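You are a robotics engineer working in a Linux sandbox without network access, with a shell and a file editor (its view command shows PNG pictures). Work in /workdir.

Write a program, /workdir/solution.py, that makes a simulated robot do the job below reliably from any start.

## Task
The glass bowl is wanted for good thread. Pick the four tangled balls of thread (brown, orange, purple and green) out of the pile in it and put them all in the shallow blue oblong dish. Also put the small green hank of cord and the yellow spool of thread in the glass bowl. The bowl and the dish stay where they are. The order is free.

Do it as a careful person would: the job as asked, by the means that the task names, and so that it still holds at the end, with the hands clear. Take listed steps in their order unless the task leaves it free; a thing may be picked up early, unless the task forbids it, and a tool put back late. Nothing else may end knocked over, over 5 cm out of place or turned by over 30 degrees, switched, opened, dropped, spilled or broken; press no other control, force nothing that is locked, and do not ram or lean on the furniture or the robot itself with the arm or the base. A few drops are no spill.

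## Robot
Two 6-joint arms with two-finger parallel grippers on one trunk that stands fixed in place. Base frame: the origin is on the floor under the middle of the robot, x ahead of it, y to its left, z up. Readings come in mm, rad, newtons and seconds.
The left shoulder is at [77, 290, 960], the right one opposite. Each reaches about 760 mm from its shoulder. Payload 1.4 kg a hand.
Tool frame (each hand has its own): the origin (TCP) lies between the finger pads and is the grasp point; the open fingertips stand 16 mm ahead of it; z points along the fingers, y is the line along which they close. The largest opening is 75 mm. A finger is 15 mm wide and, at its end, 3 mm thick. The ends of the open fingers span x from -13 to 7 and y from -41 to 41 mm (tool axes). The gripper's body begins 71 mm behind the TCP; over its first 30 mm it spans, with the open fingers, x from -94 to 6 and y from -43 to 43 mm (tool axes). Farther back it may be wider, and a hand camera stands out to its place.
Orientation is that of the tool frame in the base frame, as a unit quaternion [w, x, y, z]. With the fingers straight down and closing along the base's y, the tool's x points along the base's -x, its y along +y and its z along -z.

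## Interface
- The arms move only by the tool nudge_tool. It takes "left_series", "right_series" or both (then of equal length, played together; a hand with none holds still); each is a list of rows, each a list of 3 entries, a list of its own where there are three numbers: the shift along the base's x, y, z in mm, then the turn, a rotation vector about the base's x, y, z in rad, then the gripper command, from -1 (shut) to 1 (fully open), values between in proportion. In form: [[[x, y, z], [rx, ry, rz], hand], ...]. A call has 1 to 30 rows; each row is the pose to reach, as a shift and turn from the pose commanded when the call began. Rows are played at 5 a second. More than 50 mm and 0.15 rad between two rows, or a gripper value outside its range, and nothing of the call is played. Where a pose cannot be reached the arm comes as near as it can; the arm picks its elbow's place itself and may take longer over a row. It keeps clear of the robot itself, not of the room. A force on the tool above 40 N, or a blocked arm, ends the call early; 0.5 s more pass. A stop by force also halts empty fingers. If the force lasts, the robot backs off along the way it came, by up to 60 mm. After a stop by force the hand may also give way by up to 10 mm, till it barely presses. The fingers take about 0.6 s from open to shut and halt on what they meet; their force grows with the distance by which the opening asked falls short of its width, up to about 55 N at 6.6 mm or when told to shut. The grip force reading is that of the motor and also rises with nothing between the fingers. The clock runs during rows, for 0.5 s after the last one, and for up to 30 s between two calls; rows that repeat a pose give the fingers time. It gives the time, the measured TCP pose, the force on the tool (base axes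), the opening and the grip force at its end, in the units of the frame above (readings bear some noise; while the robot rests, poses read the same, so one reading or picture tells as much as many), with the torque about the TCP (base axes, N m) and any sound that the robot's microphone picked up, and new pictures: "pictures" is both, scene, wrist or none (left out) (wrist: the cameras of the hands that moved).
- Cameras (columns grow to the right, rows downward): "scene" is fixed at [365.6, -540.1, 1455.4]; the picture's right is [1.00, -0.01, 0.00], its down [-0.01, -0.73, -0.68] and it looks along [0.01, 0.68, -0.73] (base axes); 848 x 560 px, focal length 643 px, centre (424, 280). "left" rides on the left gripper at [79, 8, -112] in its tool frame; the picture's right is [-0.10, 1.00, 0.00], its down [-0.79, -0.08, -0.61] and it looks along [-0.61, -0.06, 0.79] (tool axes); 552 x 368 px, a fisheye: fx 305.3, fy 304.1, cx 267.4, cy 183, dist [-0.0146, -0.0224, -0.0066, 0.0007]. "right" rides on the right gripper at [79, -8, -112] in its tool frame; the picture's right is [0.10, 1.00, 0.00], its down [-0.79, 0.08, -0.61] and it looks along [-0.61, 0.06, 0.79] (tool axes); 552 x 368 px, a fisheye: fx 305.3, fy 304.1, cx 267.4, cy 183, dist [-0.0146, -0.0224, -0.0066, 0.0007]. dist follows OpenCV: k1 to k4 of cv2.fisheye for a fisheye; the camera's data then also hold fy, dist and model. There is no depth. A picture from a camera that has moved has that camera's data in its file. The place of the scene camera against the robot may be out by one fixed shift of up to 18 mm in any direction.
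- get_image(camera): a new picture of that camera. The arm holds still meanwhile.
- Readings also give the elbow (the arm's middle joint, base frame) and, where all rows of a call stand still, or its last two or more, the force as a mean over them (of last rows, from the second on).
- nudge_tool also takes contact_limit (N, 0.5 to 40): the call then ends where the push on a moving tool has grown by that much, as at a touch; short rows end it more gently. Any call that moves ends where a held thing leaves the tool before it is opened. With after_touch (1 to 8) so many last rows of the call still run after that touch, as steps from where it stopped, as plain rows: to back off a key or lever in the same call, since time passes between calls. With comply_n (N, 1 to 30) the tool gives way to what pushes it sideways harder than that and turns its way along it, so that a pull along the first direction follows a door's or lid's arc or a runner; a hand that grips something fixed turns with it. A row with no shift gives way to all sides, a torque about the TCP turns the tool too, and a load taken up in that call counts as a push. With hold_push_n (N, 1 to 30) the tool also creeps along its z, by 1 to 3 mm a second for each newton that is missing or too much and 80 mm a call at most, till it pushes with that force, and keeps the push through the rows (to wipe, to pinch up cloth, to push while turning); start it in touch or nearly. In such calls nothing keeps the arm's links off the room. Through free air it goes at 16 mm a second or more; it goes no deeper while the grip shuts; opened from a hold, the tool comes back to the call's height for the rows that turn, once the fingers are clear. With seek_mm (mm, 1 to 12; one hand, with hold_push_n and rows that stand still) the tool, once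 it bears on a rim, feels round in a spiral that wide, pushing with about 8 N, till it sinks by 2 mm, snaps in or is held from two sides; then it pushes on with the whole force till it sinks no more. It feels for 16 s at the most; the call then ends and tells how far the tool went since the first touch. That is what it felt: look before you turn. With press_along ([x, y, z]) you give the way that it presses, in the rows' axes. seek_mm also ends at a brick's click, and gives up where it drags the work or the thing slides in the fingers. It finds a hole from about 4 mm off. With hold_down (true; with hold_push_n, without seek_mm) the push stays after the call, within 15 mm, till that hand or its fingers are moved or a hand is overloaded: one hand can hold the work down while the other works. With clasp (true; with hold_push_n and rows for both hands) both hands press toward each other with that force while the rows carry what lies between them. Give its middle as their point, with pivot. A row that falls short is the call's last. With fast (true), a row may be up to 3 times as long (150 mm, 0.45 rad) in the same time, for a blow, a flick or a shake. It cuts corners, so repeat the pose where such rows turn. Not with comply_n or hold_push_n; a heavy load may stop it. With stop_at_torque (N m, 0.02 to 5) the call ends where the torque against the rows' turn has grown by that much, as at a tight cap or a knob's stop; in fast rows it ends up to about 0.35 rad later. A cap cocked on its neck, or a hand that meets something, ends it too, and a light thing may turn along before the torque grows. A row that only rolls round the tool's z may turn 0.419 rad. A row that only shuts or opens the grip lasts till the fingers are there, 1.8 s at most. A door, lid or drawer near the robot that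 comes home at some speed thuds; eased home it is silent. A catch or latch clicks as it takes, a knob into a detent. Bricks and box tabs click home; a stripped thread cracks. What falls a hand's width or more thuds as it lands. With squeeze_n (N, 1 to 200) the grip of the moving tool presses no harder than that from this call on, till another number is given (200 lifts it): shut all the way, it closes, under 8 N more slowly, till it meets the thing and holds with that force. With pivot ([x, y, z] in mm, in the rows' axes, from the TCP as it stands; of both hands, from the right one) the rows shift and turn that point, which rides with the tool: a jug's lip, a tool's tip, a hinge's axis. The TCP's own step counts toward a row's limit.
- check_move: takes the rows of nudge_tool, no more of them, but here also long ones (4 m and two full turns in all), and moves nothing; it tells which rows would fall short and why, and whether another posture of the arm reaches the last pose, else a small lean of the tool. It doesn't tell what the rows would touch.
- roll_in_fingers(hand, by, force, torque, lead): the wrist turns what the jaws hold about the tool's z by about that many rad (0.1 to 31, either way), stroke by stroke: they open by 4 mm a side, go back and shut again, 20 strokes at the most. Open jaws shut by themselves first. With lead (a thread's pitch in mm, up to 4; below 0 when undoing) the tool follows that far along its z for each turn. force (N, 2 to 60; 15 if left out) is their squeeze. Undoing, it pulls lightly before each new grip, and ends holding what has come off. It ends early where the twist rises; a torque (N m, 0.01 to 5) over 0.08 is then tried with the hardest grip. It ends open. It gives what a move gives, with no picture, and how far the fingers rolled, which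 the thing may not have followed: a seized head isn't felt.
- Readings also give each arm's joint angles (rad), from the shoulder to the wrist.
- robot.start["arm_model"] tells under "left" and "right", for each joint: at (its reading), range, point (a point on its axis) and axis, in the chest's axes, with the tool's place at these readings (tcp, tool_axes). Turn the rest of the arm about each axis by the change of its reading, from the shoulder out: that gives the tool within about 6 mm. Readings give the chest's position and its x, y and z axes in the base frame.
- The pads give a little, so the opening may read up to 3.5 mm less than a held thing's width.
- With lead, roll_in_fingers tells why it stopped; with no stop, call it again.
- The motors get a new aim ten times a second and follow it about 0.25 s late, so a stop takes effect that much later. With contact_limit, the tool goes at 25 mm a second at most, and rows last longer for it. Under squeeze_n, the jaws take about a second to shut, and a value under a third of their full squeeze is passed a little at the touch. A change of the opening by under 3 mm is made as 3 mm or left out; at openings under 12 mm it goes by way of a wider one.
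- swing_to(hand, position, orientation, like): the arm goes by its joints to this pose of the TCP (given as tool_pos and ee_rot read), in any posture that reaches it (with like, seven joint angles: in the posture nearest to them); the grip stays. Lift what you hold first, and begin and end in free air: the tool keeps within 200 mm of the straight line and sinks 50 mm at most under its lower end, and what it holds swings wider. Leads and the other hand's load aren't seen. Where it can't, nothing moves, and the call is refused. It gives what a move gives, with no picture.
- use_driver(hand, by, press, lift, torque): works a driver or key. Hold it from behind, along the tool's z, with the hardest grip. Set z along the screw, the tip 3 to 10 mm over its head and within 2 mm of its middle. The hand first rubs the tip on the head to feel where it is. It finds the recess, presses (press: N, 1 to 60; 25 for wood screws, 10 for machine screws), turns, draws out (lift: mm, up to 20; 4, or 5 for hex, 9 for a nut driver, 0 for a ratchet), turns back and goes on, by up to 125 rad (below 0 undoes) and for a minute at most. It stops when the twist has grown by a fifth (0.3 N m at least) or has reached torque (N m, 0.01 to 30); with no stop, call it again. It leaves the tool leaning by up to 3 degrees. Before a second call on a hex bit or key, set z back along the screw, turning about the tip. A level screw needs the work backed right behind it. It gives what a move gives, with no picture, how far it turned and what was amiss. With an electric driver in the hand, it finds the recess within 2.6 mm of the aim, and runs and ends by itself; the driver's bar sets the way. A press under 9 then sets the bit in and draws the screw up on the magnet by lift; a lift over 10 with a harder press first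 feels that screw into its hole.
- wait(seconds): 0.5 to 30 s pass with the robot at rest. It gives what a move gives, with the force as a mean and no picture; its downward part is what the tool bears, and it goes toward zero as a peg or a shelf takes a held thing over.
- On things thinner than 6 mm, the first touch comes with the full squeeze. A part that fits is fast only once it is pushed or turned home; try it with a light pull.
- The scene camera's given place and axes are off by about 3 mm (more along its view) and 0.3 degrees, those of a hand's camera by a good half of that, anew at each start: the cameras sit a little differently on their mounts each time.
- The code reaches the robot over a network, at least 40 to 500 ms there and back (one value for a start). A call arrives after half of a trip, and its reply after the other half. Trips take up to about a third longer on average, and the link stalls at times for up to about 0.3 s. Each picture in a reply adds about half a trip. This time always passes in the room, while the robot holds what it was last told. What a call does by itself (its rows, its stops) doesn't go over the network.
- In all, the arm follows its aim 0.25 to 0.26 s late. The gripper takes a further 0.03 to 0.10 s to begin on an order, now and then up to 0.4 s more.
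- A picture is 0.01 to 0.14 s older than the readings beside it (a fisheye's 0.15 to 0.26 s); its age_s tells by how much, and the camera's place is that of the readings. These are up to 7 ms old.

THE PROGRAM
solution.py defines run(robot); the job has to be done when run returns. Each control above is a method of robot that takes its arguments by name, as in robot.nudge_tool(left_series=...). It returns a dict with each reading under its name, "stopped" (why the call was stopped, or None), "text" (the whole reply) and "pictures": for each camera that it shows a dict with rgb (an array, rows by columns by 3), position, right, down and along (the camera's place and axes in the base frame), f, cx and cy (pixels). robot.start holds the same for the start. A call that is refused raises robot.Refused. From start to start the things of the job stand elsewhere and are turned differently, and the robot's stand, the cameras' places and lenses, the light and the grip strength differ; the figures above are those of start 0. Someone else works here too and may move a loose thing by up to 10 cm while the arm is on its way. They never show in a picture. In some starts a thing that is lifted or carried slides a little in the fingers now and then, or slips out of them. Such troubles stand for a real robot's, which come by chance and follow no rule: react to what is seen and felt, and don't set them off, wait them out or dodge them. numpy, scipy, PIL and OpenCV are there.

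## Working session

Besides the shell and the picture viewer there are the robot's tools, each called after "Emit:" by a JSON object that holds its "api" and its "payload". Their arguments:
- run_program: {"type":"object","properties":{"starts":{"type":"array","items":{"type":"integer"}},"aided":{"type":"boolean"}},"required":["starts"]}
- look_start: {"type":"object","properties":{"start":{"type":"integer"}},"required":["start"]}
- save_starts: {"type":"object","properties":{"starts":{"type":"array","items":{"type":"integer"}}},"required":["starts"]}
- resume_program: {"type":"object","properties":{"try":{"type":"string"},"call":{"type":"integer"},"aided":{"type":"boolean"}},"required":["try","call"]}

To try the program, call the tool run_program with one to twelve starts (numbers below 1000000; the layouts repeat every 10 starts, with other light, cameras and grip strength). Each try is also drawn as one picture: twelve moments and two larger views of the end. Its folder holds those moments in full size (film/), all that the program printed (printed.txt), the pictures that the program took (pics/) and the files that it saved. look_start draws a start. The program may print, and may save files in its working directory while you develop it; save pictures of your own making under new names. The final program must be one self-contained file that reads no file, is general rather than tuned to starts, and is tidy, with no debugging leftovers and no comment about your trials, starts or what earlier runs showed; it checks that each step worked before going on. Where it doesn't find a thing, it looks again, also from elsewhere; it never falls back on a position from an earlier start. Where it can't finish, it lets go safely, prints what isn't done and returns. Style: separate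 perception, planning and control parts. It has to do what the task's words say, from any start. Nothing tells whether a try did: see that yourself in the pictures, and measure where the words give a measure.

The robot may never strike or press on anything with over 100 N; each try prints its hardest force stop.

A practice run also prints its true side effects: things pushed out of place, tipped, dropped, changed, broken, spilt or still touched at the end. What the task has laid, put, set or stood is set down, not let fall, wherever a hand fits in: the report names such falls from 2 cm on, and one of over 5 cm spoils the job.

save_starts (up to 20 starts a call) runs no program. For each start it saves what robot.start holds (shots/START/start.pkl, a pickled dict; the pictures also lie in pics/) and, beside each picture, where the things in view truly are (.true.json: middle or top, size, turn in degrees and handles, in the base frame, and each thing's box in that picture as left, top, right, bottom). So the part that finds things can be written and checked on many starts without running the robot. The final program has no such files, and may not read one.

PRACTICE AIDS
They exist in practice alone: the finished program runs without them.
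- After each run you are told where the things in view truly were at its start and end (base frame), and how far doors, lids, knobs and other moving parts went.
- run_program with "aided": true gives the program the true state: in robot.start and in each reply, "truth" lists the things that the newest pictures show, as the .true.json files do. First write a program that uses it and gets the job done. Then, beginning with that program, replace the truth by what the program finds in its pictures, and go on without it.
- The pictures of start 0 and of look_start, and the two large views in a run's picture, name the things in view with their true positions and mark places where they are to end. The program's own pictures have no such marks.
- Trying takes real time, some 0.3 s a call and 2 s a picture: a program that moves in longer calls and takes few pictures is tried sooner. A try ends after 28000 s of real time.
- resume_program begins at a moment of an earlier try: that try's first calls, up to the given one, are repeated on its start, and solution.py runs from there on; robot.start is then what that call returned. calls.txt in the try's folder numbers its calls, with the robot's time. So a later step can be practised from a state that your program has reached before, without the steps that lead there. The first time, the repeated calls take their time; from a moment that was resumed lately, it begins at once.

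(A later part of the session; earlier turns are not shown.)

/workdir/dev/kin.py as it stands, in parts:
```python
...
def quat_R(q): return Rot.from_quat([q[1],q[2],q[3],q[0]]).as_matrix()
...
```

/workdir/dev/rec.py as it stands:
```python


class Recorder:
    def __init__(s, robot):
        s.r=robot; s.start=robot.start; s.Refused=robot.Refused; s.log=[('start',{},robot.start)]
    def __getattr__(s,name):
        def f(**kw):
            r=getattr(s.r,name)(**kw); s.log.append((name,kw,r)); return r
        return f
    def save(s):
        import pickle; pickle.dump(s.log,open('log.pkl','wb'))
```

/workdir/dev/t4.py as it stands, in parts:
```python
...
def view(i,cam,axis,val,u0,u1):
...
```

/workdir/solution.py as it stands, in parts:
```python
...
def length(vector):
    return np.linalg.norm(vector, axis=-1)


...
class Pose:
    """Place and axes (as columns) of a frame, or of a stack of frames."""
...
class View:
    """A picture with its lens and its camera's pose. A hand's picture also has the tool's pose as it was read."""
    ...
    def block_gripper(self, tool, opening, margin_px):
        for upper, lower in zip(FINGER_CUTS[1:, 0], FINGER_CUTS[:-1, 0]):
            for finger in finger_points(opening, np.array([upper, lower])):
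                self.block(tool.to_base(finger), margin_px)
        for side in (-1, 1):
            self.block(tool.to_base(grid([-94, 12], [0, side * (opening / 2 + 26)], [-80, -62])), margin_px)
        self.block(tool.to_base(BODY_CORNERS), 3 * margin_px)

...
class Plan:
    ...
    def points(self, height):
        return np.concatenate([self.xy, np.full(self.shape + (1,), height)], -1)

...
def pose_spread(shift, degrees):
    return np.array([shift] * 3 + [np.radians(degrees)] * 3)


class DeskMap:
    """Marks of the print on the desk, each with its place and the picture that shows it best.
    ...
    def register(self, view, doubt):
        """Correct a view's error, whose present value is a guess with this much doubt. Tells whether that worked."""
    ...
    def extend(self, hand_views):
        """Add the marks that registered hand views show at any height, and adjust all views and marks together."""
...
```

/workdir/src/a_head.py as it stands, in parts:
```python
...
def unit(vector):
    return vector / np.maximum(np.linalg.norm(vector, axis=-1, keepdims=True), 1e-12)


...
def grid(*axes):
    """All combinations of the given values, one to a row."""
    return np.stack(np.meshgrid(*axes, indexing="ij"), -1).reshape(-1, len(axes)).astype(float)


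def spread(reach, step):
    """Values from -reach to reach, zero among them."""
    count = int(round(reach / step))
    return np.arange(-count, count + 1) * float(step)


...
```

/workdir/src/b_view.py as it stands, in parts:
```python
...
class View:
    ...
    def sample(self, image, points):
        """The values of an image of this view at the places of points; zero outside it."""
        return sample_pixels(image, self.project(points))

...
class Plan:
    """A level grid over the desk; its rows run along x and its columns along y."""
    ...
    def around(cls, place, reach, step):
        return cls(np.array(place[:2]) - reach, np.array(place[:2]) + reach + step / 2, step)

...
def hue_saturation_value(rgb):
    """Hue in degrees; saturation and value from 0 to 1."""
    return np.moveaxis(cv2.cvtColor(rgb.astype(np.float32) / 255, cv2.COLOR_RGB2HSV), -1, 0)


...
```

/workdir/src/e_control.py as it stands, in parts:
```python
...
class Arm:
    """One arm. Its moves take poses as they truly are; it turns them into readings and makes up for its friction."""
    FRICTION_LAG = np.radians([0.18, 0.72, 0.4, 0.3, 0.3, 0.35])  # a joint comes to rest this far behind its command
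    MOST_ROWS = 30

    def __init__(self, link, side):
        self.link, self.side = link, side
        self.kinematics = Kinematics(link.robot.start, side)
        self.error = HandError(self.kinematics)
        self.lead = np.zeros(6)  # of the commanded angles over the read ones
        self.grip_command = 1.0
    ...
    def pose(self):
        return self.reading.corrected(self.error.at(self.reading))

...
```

```bash
cd /workdir; sed -i 's/np.radians(\[0.18, 0.72, 0.4, 0.3, 0.3, 0.35\])/np.radians([0.2, 0.65, 0.25, 0.12, 0.12, 0.12])/' src/e_control.py
cat > dev/lib.py <<'E'
import pickle,sys,time,glob,os; sys.path.insert(0,'/workdir/dev')
for f in sorted(glob.glob('/workdir/src/*.py')): exec(compile(open(f).read(),f,'exec'))
from kin import quat_R
np.set_printoptions(precision=1,suppress=True,linewidth=200)
RUNS=sorted(glob.glob('/workdir/runs/00[45]_start*'))
def truth_of(log):
    T={}
    for n,kw,r in log[::-1]:
        for t in r.get('truth',[]):
            if t['name']=='thread tangle':
                T.setdefault('balls',{})[tuple(t['centre'])]=1
            else: T[t['name']]=t
    B=np.array(list(T['balls'])); b=np.array(T['glass bowl']['centre'])
    for c,o in(('brown',(1,4,30)),('orange',(0,-24,0)),('purple',(21,12,0)),('green',(-21,12,0))): T[c]={'centre':B[length(B-b-o).argmin()]}
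    return T
def load_survey(run):
    log=pickle.load(open(run+'/log.pkl','rb')); views=[]; rd=dict(log[0][2])
    for n,kw,r in log[1:]:
        rd.update(r)
        if n!='get_image': continue
        s=kw['camera']
        if s=='scene': v=View(r['pictures'][s])
        else:
            P=Pose(np.array(rd[s+'_tool_pos']),quat_R(rd[s+'_ee_rot'])); v=View(r['pictures'][s],P); v.block_gripper(P,rd[s+'_opening'],4)
        v.side=s; views.append(v)
    M=DeskMap(views[0],740.); ok=[M.register(v,pose_spread(12,3.5)) for v in views[1:]]
    M.extend([v for v,o in zip(views[1:],ok) if o])
    return M,views,truth_of(log),ok
E
cat > dev/t8.py <<'E'
exec(open('dev/lib.py').read())
ims=[]
for run in RUNS:
    t=time.time(); M,V,T,ok=load_survey(run)
    lid=M.points[(M.points[:,2]>M.height+15)&(M.points[:,2]<M.height+40),2]
    print(run[-10:],''.join(str(int(o)) for o in ok),len(M.points),round(M.height,1),'lid',np.median(lid-M.height).round(1),len(lid),'scene',V[0].error[:3],'R',V[1].error[:3],np.degrees(V[1].error[3:]),'L',V[5].error[:3],np.degrees(V[5].error[3:]),round(time.time()-t,1))
    ims.append(V[5].rgb[:300,:])
    if len(ims)<7: ims.append(V[2].rgb[:300,:])
cv2.imwrite('dev/w.png',np.vstack([np.hstack(ims[k:k+3]) for k in range(0,12,3)])[...,::-1])
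E
python3 dev/t8.py
```

```text
004_start4 1111110 263 741.7 lid 28.7 103 scene [-5.1 -6.5 -3.4] R [1.2 0.9 0.7] [-0.6  2.4 -0.9] L [1.3 4.1 2.2] [-1.4 -3.6  2.3] 2.0
05_start10 1111111 300 738.7 lid 28.7 120 scene [-15.8   6.8  -2.8] R [ 0.1  0.5 -0.8] [-2.8  1.2 -0.4] L [-2.1  4.6 -1.5] [ 2.1 -4.7 -3.6] 2.5
05_start11 1111110 239 744.8 lid 28.4 85 scene [ 1.  -3.6 -5.8] R [ 1.5 -0.1 -2.2] [-1.3  3.  -2.2] L [-2.6  5.9  3.9] [ 0.8 -1.7 -2.2] 1.9
05_start12 1111110 279 742.0 lid 28.5 123 scene [-1.4 11.2  3.2] R [-1.9 -0.7  1. ] [-1.  -0.9 -2.4] L [2.8 1.1 1.5] [-1.8 -1.1  1.6] 1.9
05_start13 1111111 269 742.1 lid 28.7 95 scene [-6.4 -6.9 -0.5] R [ 2.4 -2.3 -0.7] [-0.7  1.2  2.6] L [ 0.7 -0.   2.5] [-0.8 -0.4  2.7] 1.8
05_start14 1111111 341 742.1 lid 28.7 146 scene [-7.5  8.3 -1.6] R [ 2.8 -2.8  1.1] [-0.8  2.5 -0.9] L [1.9 4.1 2.2] [-1.2 -3.8  2.7] 2.3
005_start5 1111110 248 743.7 lid 28.4 94 scene [-4.4  6.3  4. ] R [-1.  -2.7  1.7] [-1.5 -1.1  2.8] L [ 2.4  2.5 -3.3] [1.8 0.3 1. ] 1.7
005_start6 1111111 256 743.2 lid 28.3 99 scene [-0.8 14.3  3.5] R [-0.7 -2.  -1.6] [-3.3  3.   0.4] L [-3.4  2.9  0.3] [ 3.4 -1.  -6.6] 2.0
005_start7 1111110 252 737.1 lid 29.1 104 scene [  6.8 -10.3   8. ] R [ 0.   0.7 -0.5] [ 2.8 -6.7 -0.9] L [ 1.9 -2.2 -1. ] [-0.3  0.6  1. ] 1.7
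005_start8 1111111 271 746.6 lid 28.5 102 scene [-9.8  2.7  1.4] R [ 3.1 -3.1  1. ] [-1.5 -1.2 -0.1] L [-0.1  0.3  1.2] [-0.8  3.   1.3] 2.0
005_start9 1001110 163 739.9 lid 28.5 52 scene [-8.2 -8.  -3.9] R [ 1.5 -4.4 -2. ] [1.9 1.  0.3] L [-0.3  3.2  1. ] [ 0.6 -0.8  1. ] 1.0
```

View /workdir/dev/w.png

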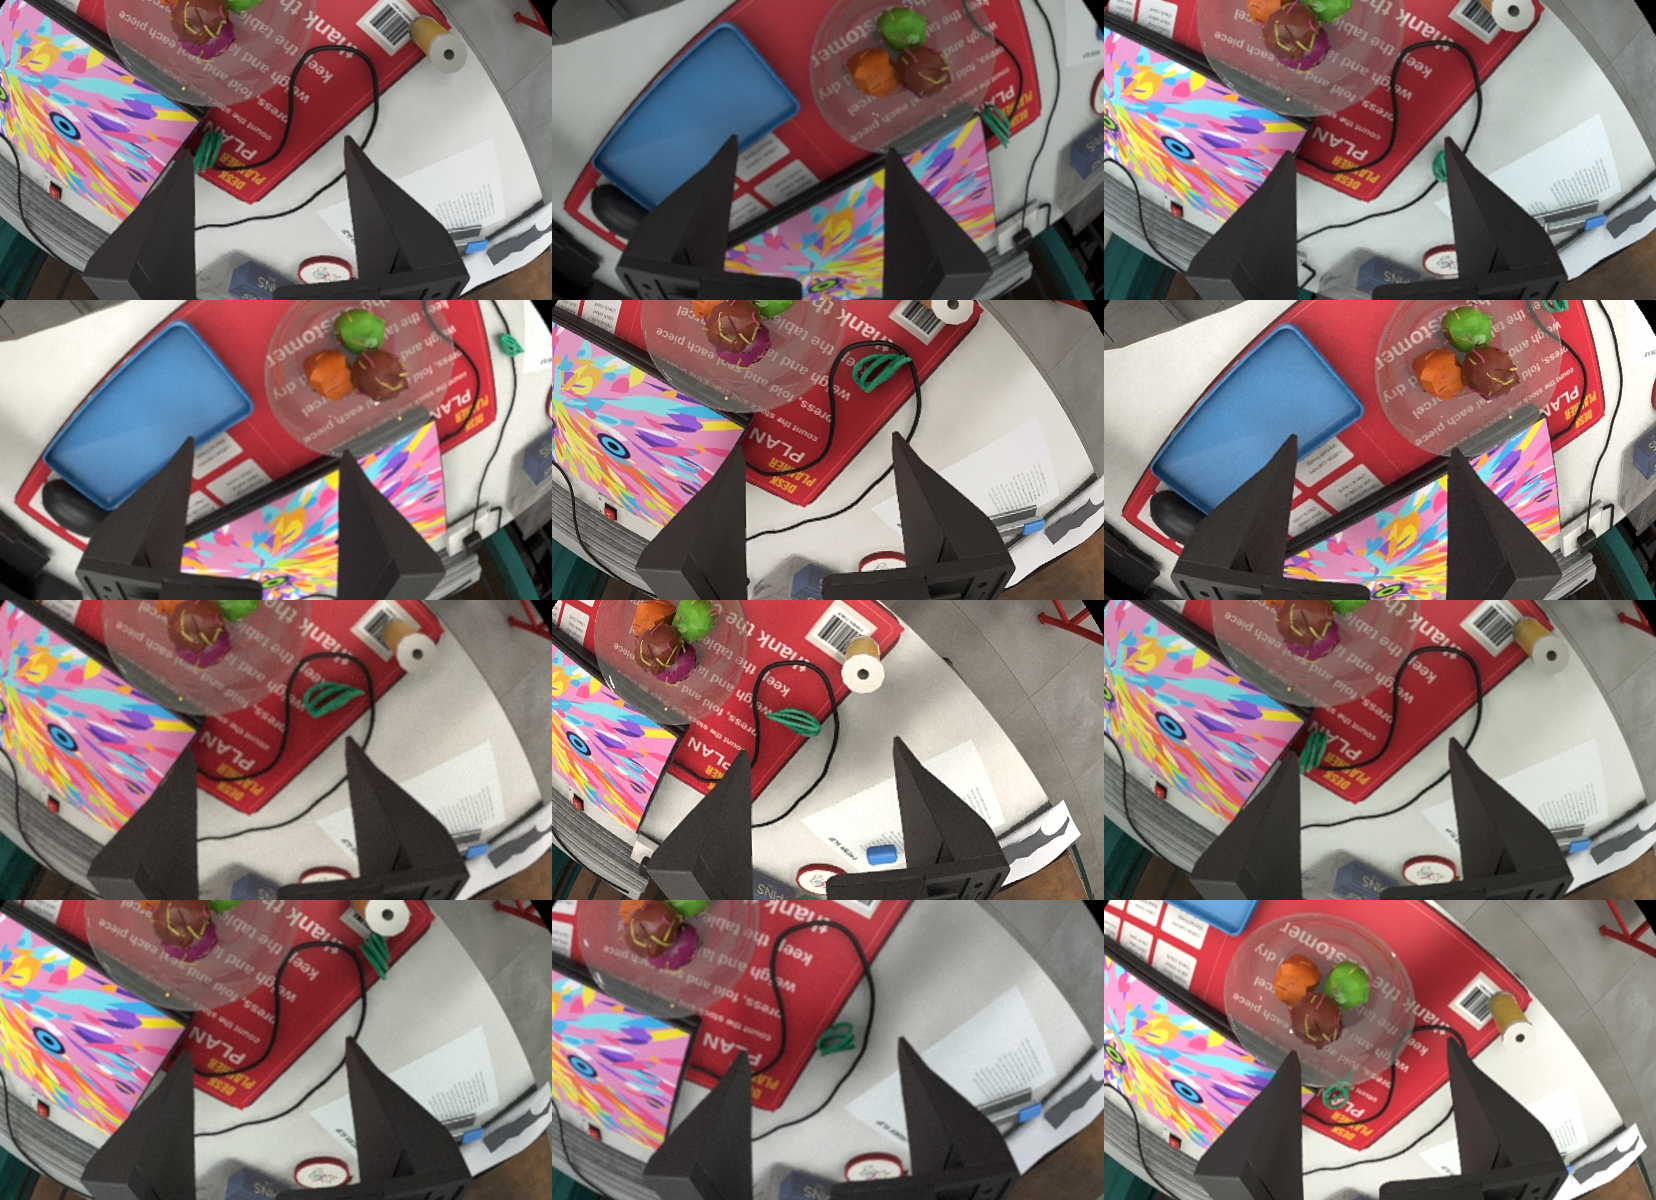

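```bash
cd /workdir; python3 - <<'E'
p='dev/lib.py'; s=open(p).read()
s=s.replace('''    M.extend([v for v,o in zip(views[1:],ok) if o])
''','''    M.extend([v for v,o in zip(views[1:],ok) if o])
    late=[v for v,o in zip(views[1:],ok) if not o]
    ok=[o or M.register(v,pose_spread(12,3.5)) for v,o in zip(views[1:],ok)]
    if late: M.extend([v for v,o in zip(views[1:],ok) if o])
''')
open(p,'w').write(s)
E
cat > dev/t9.py <<'E'
exec(open('dev/lib.py').read())
D={}; C=[]
for run in RUNS:
    M,V,T,ok=load_survey(run); print(''.join(str(int(o)) for o in ok),end=' ')
    C.append((M,V,T))
    dz=M.height-742
    balls={c:T[c]['centre']+[0,0,dz] for c in('brown','orange','purple','green')}
    for v in V:
        def add(n,P):
            ok=v.sample(v.free,P)>.99
            if ok.mean()>.8:
                h,s,val=hue_saturation_value(v.sample(v.rgb,P[ok])[None]); h=(h[0]+60)%360-60 if n in('brown','orange','mat','glass','yellow') else h[0]
                D.setdefault(n,[]).append([np.percentile(x,[15,50,85]) for x in(h,100*s[0],100*val[0])])
        for c,p in balls.items():
            d=unit(p-v.pose.place)
            if any(o is not p and (o-p)@d<0 and length(np.cross(o-p,d))<30 for o in balls.values()): continue
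            add(c,p+grid(spread(8,2),spread(8,2),[0]))
        b=np.array(T['glass bowl']['centre'])*[1,1,0]+[0,0,M.height]
        add('mat',b+[-75,-60,0]+grid(spread(6,2),spread(6,2),[0]))
        add('glass',b+[-52,0,15]+grid(spread(4,1),spread(12,2),[0]))
        add('blue',np.array(T['washing tablet dish']['centre'])+grid(spread(30,5),spread(80,5),[0]))
        p=np.array(T['thread spool']['centre'])+[0,0,dz-10]; add('yellow',p+grid(spread(5,1),spread(5,1),[0]))
        p=np.array(T['cord hank']['centre'])+[0,0,dz]; P=p+grid(spread(14,1),spread(14,1),[0]); x=v.sample(v.rgb,P).astype(int); g=x[:,1]>x[:,0]+35
        if g.sum()>30: add('teal',P[g])
pickle.dump(C,open('dev/cache.pkl','wb'))
print()
np.set_printoptions(precision=0)
for n,a in D.items():
    a=np.array(a); print(n,len(a),*[f'{k}: lo{np.percentile(a[:,i,0],5):.0f} med{np.percentile(a[:,i,1],[2,50,98])} hi{np.percentile(a[:,i,2],95):.0f} ' for i,k in enumerate('HSV')])
E
python3 dev/t9.py
```

```text
1111111 1111111 1111111 1111111 1111111 1111111 1111111 1111111 1111111 1111111 1111111 
brown 74 H: lo7 med[ 9. 11. 14.] hi33  S: lo32 med[43. 54. 61.] hi65  V: lo28 med[30. 41. 54.] hi60 
orange 36 H: lo17 med[19. 20. 22.] hi22  S: lo58 med[73. 78. 82.] hi85  V: lo45 med[51. 65. 79.] hi84 
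purple 10 H: lo329 med[330. 333. 337.] hi340  S: lo38 med[53. 62. 69.] hi73  V: lo18 med[34. 44. 58.] hi69 
mat 57 H: lo-5 med[-5. -4.  1.] hi1  S: lo46 med[47. 67. 71.] hi71  V: lo58 med[53. 74. 85.] hi86 
glass 62 H: lo-2 med[-1.  3. 11.] hi16  S: lo31 med[32. 43. 53.] hi62  V: lo46 med[47. 57. 69.] hi69 
blue 34 H: lo206 med[206. 208. 211.] hi211  S: lo41 med[47. 54. 62.] hi63  V: lo58 med[58. 72. 84.] hi84 
yellow 46 H: lo27 med[28. 36. 65.] hi60  S: lo4 med[ 4. 65. 73.] hi74  V: lo41 med[42. 57. 93.] hi94 
teal 50 H: lo141 med[146. 155. 159.] hi161  S: lo26 med[28. 58. 70.] hi79  V: lo26 med[31. 46. 62.] hi73 
green 47 H: lo74 med[84. 91. 96.] hi97  S: lo49 med[57. 65. 68.] hi75  V: lo24 med[35. 49. 69.] hi72 
```

```bash
cd /workdir; cat > src/c_colour.py <<'E'


# ----------------------------------------------------------------------------------------------------------------------
# Perception: colours
# ----------------------------------------------------------------------------------------------------------------------

# For each colour: its range of hue (degrees), of saturation and of value, each with the width of its soft edge.
COLOURS = {
    "brown": ((7, 19, 3), (0.38, 0.68, 0.08), (0.12, 0.66, 0.10)),
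    "orange": ((15.5, 28, 3), (0.66, 1.1, 0.10), (0.25, 1.1, 0.10)),
    "purple": ((312, 343, 5), (0.40, 1.1, 0.10), (0.10, 0.76, 0.10)),
    "green": ((72, 118, 8), (0.38, 1.1, 0.12), (0.12, 0.86, 0.10)),
    "teal": ((132, 170, 8), (0.26, 1.1, 0.12), (0.14, 0.88, 0.08)),
    "yellow": ((29, 47, 4), (0.46, 1.1, 0.12), (0.22, 0.90, 0.10)),
    "blue": ((199, 219, 5), (0.30, 1.1, 0.10), (0.22, 1.1, 0.10)),
    "white": ((-200, 200, 1), (-1, 0.20, 0.10), (0.45, 1.1, 0.15)),
    "black": ((-200, 200, 1), (-1, 0.55, 0.20), (-1, 0.27, 0.08)),
}


def colour_map(view, colour):
    """How much each pixel of a view is of this colour, from 0 to 1."""
    if not view.colours:
        view.colours["hsv"] = hue_saturation_value(cv2.GaussianBlur(white_balanced(view.rgb), (0, 0), 0.7))
    if colour not in view.colours:
        hue, saturation, value = view.colours["hsv"]
        middle = np.mean(COLOURS[colour][0][:2])
        channels = ((hue - middle + 180) % 360 - 180 + middle, saturation, value)
        shares = [np.clip(np.minimum(channel - low, high - channel) / edge + 0.5, 0, 1)
                  for channel, (low, high, edge) in zip(channels, COLOURS[colour])]
        view.colours[colour] = np.prod(shares, 0).astype(np.float32)
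    return view.colours[colour]


def white_balanced(rgb):
    _, saturation, value = hue_saturation_value(rgb)
    neutral = rgb[(saturation < 0.16) & (value > 0.45) & (value < 0.96)]
    white = np.median(neutral, 0) if len(neutral) > 500 else np.ones(3)
    return (rgb * (white.mean() / white)).astype(np.float32)
E
cat > dev/t10.py <<'E'
exec(open('dev/lib.py').read())
C=pickle.load(open('dev/cache.pkl','rb'))
pal=dict(brown=(140,70,20),orange=(255,140,0),purple=(220,0,220),green=(0,255,0),teal=(0,200,200),yellow=(255,255,0),blue=(0,80,255),white=(60,60,60),black=(255,255,255))
ims=[]
for k,i in((0,2),(2,5),(3,7),(6,6),(7,2),(8,5)):
    M,V,T=C[k]; v=V[i]
    ims.append(np.clip(sum(colour_map(v,c)[...,None]*np.array(p) for c,p in pal.items())*v.free[...,None],0,255).astype(np.uint8)[:270])
top=np.vstack([np.hstack(ims[k:k+3]) for k in range(0,6,3)])
ims=[]
for k,i in((0,0),(0,2),(2,0),(2,6),(6,0),(6,7)):
    M,V,T=C[k]; v=V[i]; b=T['glass bowl']['centre']
    o=v.sample(v.rgb,Plan.around(b,100,200/275).points(M.height+52)); cv2.circle(o,(138,138),int(82*275/200),(0,255,0),1); ims.append(o[:276,:276])
cv2.imwrite('dev/w.png',np.vstack([top,np.hstack(ims)])[...,::-1])
E
python3 dev/t10.py
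```

```text
(no output)
```

View /workdir/dev/w.png

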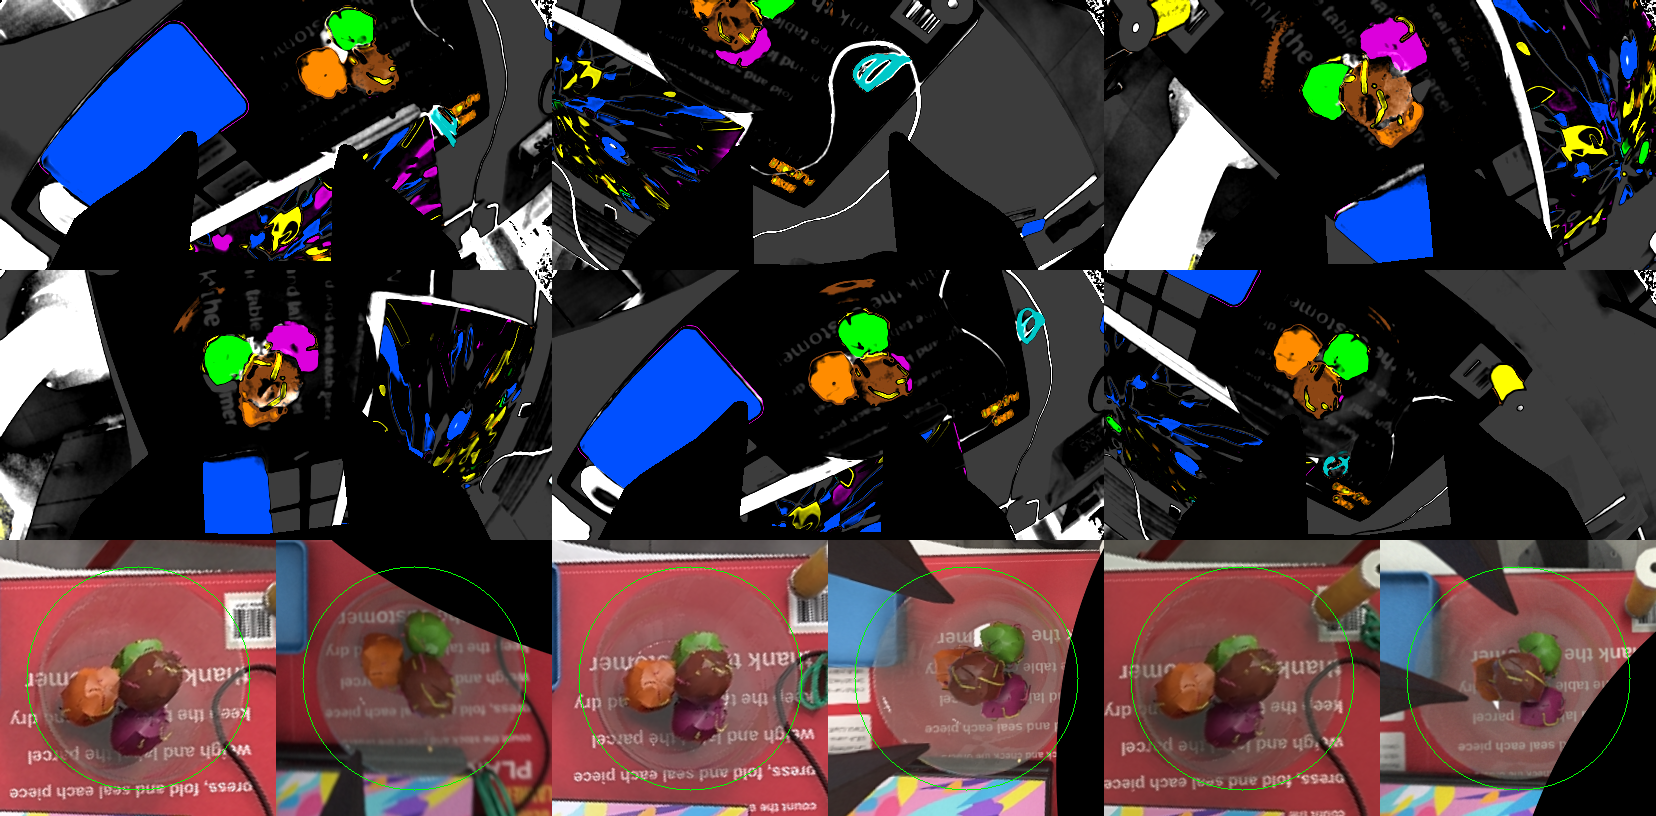

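```bash
cd /workdir; ls -la . src dev runs | head -80; wc -l src/*.py
```

```text
.:
total 72
drwxr-xr-x  8 agent agent  4096 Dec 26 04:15 .
drwxr-xr-x 22 root  root   4096 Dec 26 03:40 ..
drwxr-xr-x  2 agent agent  4096 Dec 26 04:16 dev
drwxr-xr-x  2 agent agent  4096 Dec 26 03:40 pics
drwxr-xr-x 15 agent agent  4096 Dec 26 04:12 runs
drwxr-xr-x 22 agent agent  4096 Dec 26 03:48 shots
-rw-r--r--  1 agent agent 35073 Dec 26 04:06 solution.py
drwxr-xr-x  2 agent agent  4096 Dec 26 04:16 src
drwxr-xr-x  3 agent agent  4096 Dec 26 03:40 start0

dev:
total 242172
drwxr-xr-x 2 agent agent      4096 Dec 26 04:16 .
drwxr-xr-x 8 agent agent      4096 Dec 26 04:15 ..
-rw-r--r-- 1 agent agent   3186900 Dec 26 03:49 c_bowl.png
-rw-r--r-- 1 agent agent   2565145 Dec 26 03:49 c_hank.png
-rw-r--r-- 1 agent agent   2369509 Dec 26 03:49 c_spool.png
-rw-r--r-- 1 agent agent 229756067 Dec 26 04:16 cache.pkl
-rw-r--r-- 1 agent agent      1617 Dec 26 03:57 cam.py
-rw-r--r-- 1 agent agent       832 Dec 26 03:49 crops.py
-rw-r--r-- 1 agent agent      1743 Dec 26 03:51 kin.py
-rw-r--r-- 1 agent agent      1556 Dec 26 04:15 lib.py
-rw-r--r-- 1 agent agent       822 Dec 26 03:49 list.py
-rw-r--r-- 1 agent agent   2979420 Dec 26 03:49 m0.png
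-rw-r--r-- 1 agent agent   2884393 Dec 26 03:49 m4.png
-rw-r--r-- 1 agent agent   2936532 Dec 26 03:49 m8.png
-rw-r--r-- 1 agent agent       366 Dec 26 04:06 rec.py
-rw-r--r-- 1 agent agent      1494 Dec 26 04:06 survey_main.py
-rw-r--r-- 1 agent agent       635 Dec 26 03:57 t1.py
-rw-r--r-- 1 agent agent       845 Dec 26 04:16 t10.py
-rw-r--r-- 1 agent agent      3707 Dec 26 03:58 t2.py
-rw-r--r-- 1 agent agent       860 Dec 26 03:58 t3.py
-rw-r--r-- 1 agent agent      1393 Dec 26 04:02 t4.py
-rw-r--r-- 1 agent agent       629 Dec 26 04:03 t5.py
-rw-r--r-- 1 agent agent      1594 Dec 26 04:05 t6.py
-rw-r--r-- 1 agent agent      1358 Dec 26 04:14 t7.py
-rw-r--r-- 1 agent agent       623 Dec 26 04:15 t8.py
-rw-r--r-- 1 agent agent      1753 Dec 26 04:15 t9.py
-rw-r--r-- 1 agent agent   1207490 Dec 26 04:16 w.png

runs:
total 60
drwxr-xr-x 15 agent agent 4096 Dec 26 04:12 .
drwxr-xr-x  8 agent agent 4096 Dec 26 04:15 ..
drwxr-xr-x  4 agent agent 4096 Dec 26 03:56 002_start0
drwxr-xr-x  4 agent agent 4096 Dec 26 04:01 003_start2
drwxr-xr-x  4 agent agent 4096 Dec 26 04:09 004_start4
drwxr-xr-x  4 agent agent 4096 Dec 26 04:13 005_start10
drwxr-xr-x  4 agent agent 4096 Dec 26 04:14 005_start11
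drwxr-xr-x  4 agent agent 4096 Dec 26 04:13 005_start12
drwxr-xr-x  4 agent agent 4096 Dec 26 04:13 005_start13
drwxr-xr-x  4 agent agent 4096 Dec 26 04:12 005_start14
drwxr-xr-x  4 agent agent 4096 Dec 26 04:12 005_start5
drwxr-xr-x  4 agent agent 4096 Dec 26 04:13 005_start6
drwxr-xr-x  4 agent agent 4096 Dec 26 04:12 005_start7
drwxr-xr-x  4 agent agent 4096 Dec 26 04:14 005_start8
drwxr-xr-x  4 agent agent 4096 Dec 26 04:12 005_start9

src:
total 52
drwxr-xr-x 2 agent agent  4096 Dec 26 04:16 .
drwxr-xr-x 8 agent agent  4096 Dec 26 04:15 ..
-rw-r--r-- 1 agent agent  8364 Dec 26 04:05 a_head.py
-rw-r--r-- 1 agent agent 18834 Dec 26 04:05 b_view.py
-rw-r--r-- 1 agent agent  2021 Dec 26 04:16 c_colour.py
-rw-r--r-- 1 agent agent  6017 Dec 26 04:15 e_control.py
  174 src/a_head.py
  352 src/b_view.py
   39 src/c_colour.py
  123 src/e_control.py
  688 total
```

```bash
cd /workdir; cat src/a_head.py
```

```text
"""Clear the thread tangles from the glass bowl into the blue dish, then put the hank and the spool in the bowl.

Perception  registers every hand picture against the print on the desk, which gives the hand's true pose,
            and fits the known shapes of the things to the colours in several pictures.
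Planning    searches hand poses that an arm can reach and that keep clear of a height map of the desk.
Control     moves the soft arms, grips and lets go.
The job     ties these together and checks each step before it goes on.

Lengths are in mm and angles in rad, in the base frame unless a name says otherwise.
"""
from dataclasses import dataclass, field

import cv2
import numpy as np
from scipy import ndimage, optimize, sparse
from scipy.sparse.linalg import spsolve
from scipy.spatial.transform import Rotation

SIDES = ("left", "right")
UP = np.array([0.0, 0.0, 1.0])
USUAL_DESK_HEIGHT = 740.0  # a first guess; the survey measures it


# ----------------------------------------------------------------------------------------------------------------------
# Geometry
# ----------------------------------------------------------------------------------------------------------------------

def turn(rotation_vector):
    vectors = np.asarray(rotation_vector, float)
    return Rotation.from_rotvec(vectors.reshape(-1, 3)).as_matrix().reshape(vectors.shape + (3,))


def turn_vector(matrix):
    return Rotation.from_matrix(matrix.reshape(-1, 3, 3)).as_rotvec().reshape(matrix.shape[:-1])


def turn_about(axis, angle):
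    """Rotation matrices about one of the axes "x", "y", "z", for one angle or an array of them."""
    return turn(np.asarray(angle, float)[..., None] * np.eye(3)["xyz".index(axis)])


def unit(vector):
    return vector / np.maximum(np.linalg.norm(vector, axis=-1, keepdims=True), 1e-12)


def length(vector):
    return np.linalg.norm(vector, axis=-1)


def grid(*axes):
    """All combinations of the given values, one to a row."""
    return np.stack(np.meshgrid(*axes, indexing="ij"), -1).reshape(-1, len(axes)).astype(float)


def spread(reach, step):
    """Values from -reach to reach, zero among them."""
    count = int(round(reach / step))
    return np.arange(-count, count + 1) * float(step)


@dataclass
class Pose:
    """Place and axes (as columns) of a frame, or of a stack of frames."""
    place: np.ndarray
    axes: np.ndarray

    def __getitem__(self, index):
        return Pose(self.place[index], self.axes[index])

    def to_base(self, points):
        return points @ np.swapaxes(self.axes, -1, -2) + (self.place if self.place.ndim == 1 else self.place[:, None])

    def to_own(self, points):
        return (points - self.place) @ self.axes

    def shifted(self, shift):
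        return Pose(self.place + shift, self.axes)

    def corrected(self, error, about=None):
        """The pose after a small error (shift, rotation vector), which turns about its own place or about another."""
        rotation = turn(error[3:])
        about = self.place if about is None else about
        return Pose(about + error[:3] + (self.place - about) @ rotation.T, rotation @ self.axes)


# ----------------------------------------------------------------------------------------------------------------------
# The robot's build
# ----------------------------------------------------------------------------------------------------------------------

WIDEST_OPENING = 75.0
FINGERTIP = 16.0
# Cuts through a finger, in tool axes: z, least x, greatest x, thickness.
FINGER_CUTS = np.array([[16, -11, 6, 3], [0, -22, 8, 5], [-20, -38, 10, 10], [-35, -53, 11, 17],
                        [-45, -75, 12, 22], [-53, -94, 12, 26], [-75, -94, 12, 26]], float)
BODY_CORNERS = grid([-94, 8], [-43, 43], [-101, -69])
CAMERA_IN_TOOL = np.array([79.0, 0.0, -112.0])


def finger_points(opening, heights=FINGER_CUTS[:, 0], across=2):
    """Points on both fingers in tool axes, indexed by finger and point."""
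    least, greatest, thickness = (np.interp(-heights, -FINGER_CUTS[:, 0], FINGER_CUTS[:, k]) for k in (1, 2, 3))
    cut, share, outer = grid(np.arange(len(heights)), np.linspace(0, 1, across), [0, 1]).T
    cut = cut.astype(int)
    one = np.stack([least[cut] + share * (greatest - least)[cut], opening / 2 + outer * thickness[cut], heights[cut]], -1)
    return np.stack([one, one * [1, -1, 1]])


class Kinematics:
    """Closed-form kinematics of one arm, with its measures taken from the robot's own model.

    The six angles are: the arm's heading, the upper arm's rise, the elbow's bend, the wrist's pitch, its side swing
    and its roll. Each differs from the joint's reading only by its sign and zero.
    """
    POINTING_DOWN = np.diag([-1.0, 1.0, -1.0])

    def __init__(self, start, side):
        model = start["arm_model"][side]
        joints = [0, 1, 3, 4, 5, 6]
        chest = np.array(start["chest position"])
        points, axes = np.array(model["point"])[joints] + chest, np.array(model["axis"])[joints]
        tool = Pose(np.array(model["tcp"]) + chest, Rotation.from_matrix(np.transpose(model["tool_axes"])).as_matrix())
        self.base = points[0, :2]
        self.shoulder = np.array([length(points[1, :2] - self.base), points[1, 2]])
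        self.upper_arm, self.forearm = length(points[2] - points[1]), length(points[3] - points[2])
        wrist = points[5] + axes[5] * np.dot(points[4] - points[5], axes[5])
        self.wrist_link = length(wrist - points[3])
        self.wrist_in_tool = tool.to_own(wrist)

        now, _ = self.solve(tool)
        moved = self.pose(now + 0.01 * np.eye(6))
        signs = np.sign(np.sum(turn_vector(moved.axes @ tool.axes.T) * axes, -1))
        travel = np.array(model["range"])[joints] - np.array(model["at"])[joints, None]
        self.limits = np.sort(now[:, None] + signs[:, None] * travel, axis=1)

    def solve(self, tool):
        """The angles for tool poses, and by how much the arm is short of full stretch there."""
        wrist = tool.place + tool.axes @ self.wrist_in_tool
        out = wrist[..., :2] - self.base
        heading = np.arctan2(out[..., 1], out[..., 0])
        in_plane = turn_about("z", -heading) @ tool.axes
        pitch = np.arctan2(in_plane[..., 0, 2], -in_plane[..., 2, 2])
        swing = np.arcsin(np.clip(in_plane[..., 1, 2], -1, 1))
        rolled = turn_about("x", -swing) @ turn_about("y", pitch) @ in_plane @ self.POINTING_DOWN
        roll = np.arctan2(rolled[..., 1, 0], rolled[..., 0, 0])
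        ahead = length(out) - self.shoulder[0] - self.wrist_link * np.sin(pitch)
        above = wrist[..., 2] - self.shoulder[1] + self.wrist_link * np.cos(pitch)
        span, a, b = np.hypot(ahead, above), self.upper_arm, self.forearm
        rise = np.arctan2(above, ahead) + np.arccos(np.clip((a * a + span * span - b * b) / (2 * a * span), -1, 1))
        bend = np.arccos(np.clip((a * a + b * b - span * span) / (2 * a * b), -1, 1)) - np.pi
        return np.stack([heading, rise, bend, pitch - rise - bend, swing, roll], -1), a + b - span

    def pose(self, angles):
        heading, rise, bend, wrist_pitch, swing, roll = np.moveaxis(angles, -1, 0)
        pitch = rise + bend + wrist_pitch
        ahead = (self.shoulder[0] + self.upper_arm * np.cos(rise) + self.forearm * np.cos(rise + bend)
                 + self.wrist_link * np.sin(pitch))
        height = (self.shoulder[1] + self.upper_arm * np.sin(rise) + self.forearm * np.sin(rise + bend)
                  - self.wrist_link * np.cos(pitch))
        wrist = np.stack([self.base[0] + ahead * np.cos(heading), self.base[1] + ahead * np.sin(heading), height], -1)
        axes = self.tool_axes(heading, pitch, swing, roll)
        return Pose(wrist - axes @ self.wrist_in_tool, axes)

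    def tool_axes(self, heading, pitch, swing, roll):
        return (turn_about("z", heading) @ turn_about("y", -pitch) @ turn_about("x", swing) @ turn_about("z", roll)
                @ self.POINTING_DOWN)

    def heading_to(self, place):
        return np.arctan2(place[1] - self.base[1], place[0] - self.base[0])

    def leeway(self, tool):
        """How far tool poses lie inside the arm's range, in mm of stretch or the like for a joint's limit."""
        angles, slack = self.solve(tool)
        from_limits = np.minimum(angles - self.limits[:, 0], self.limits[:, 1] - angles).min(-1)
        return np.minimum(slack, 150 * from_limits)
```

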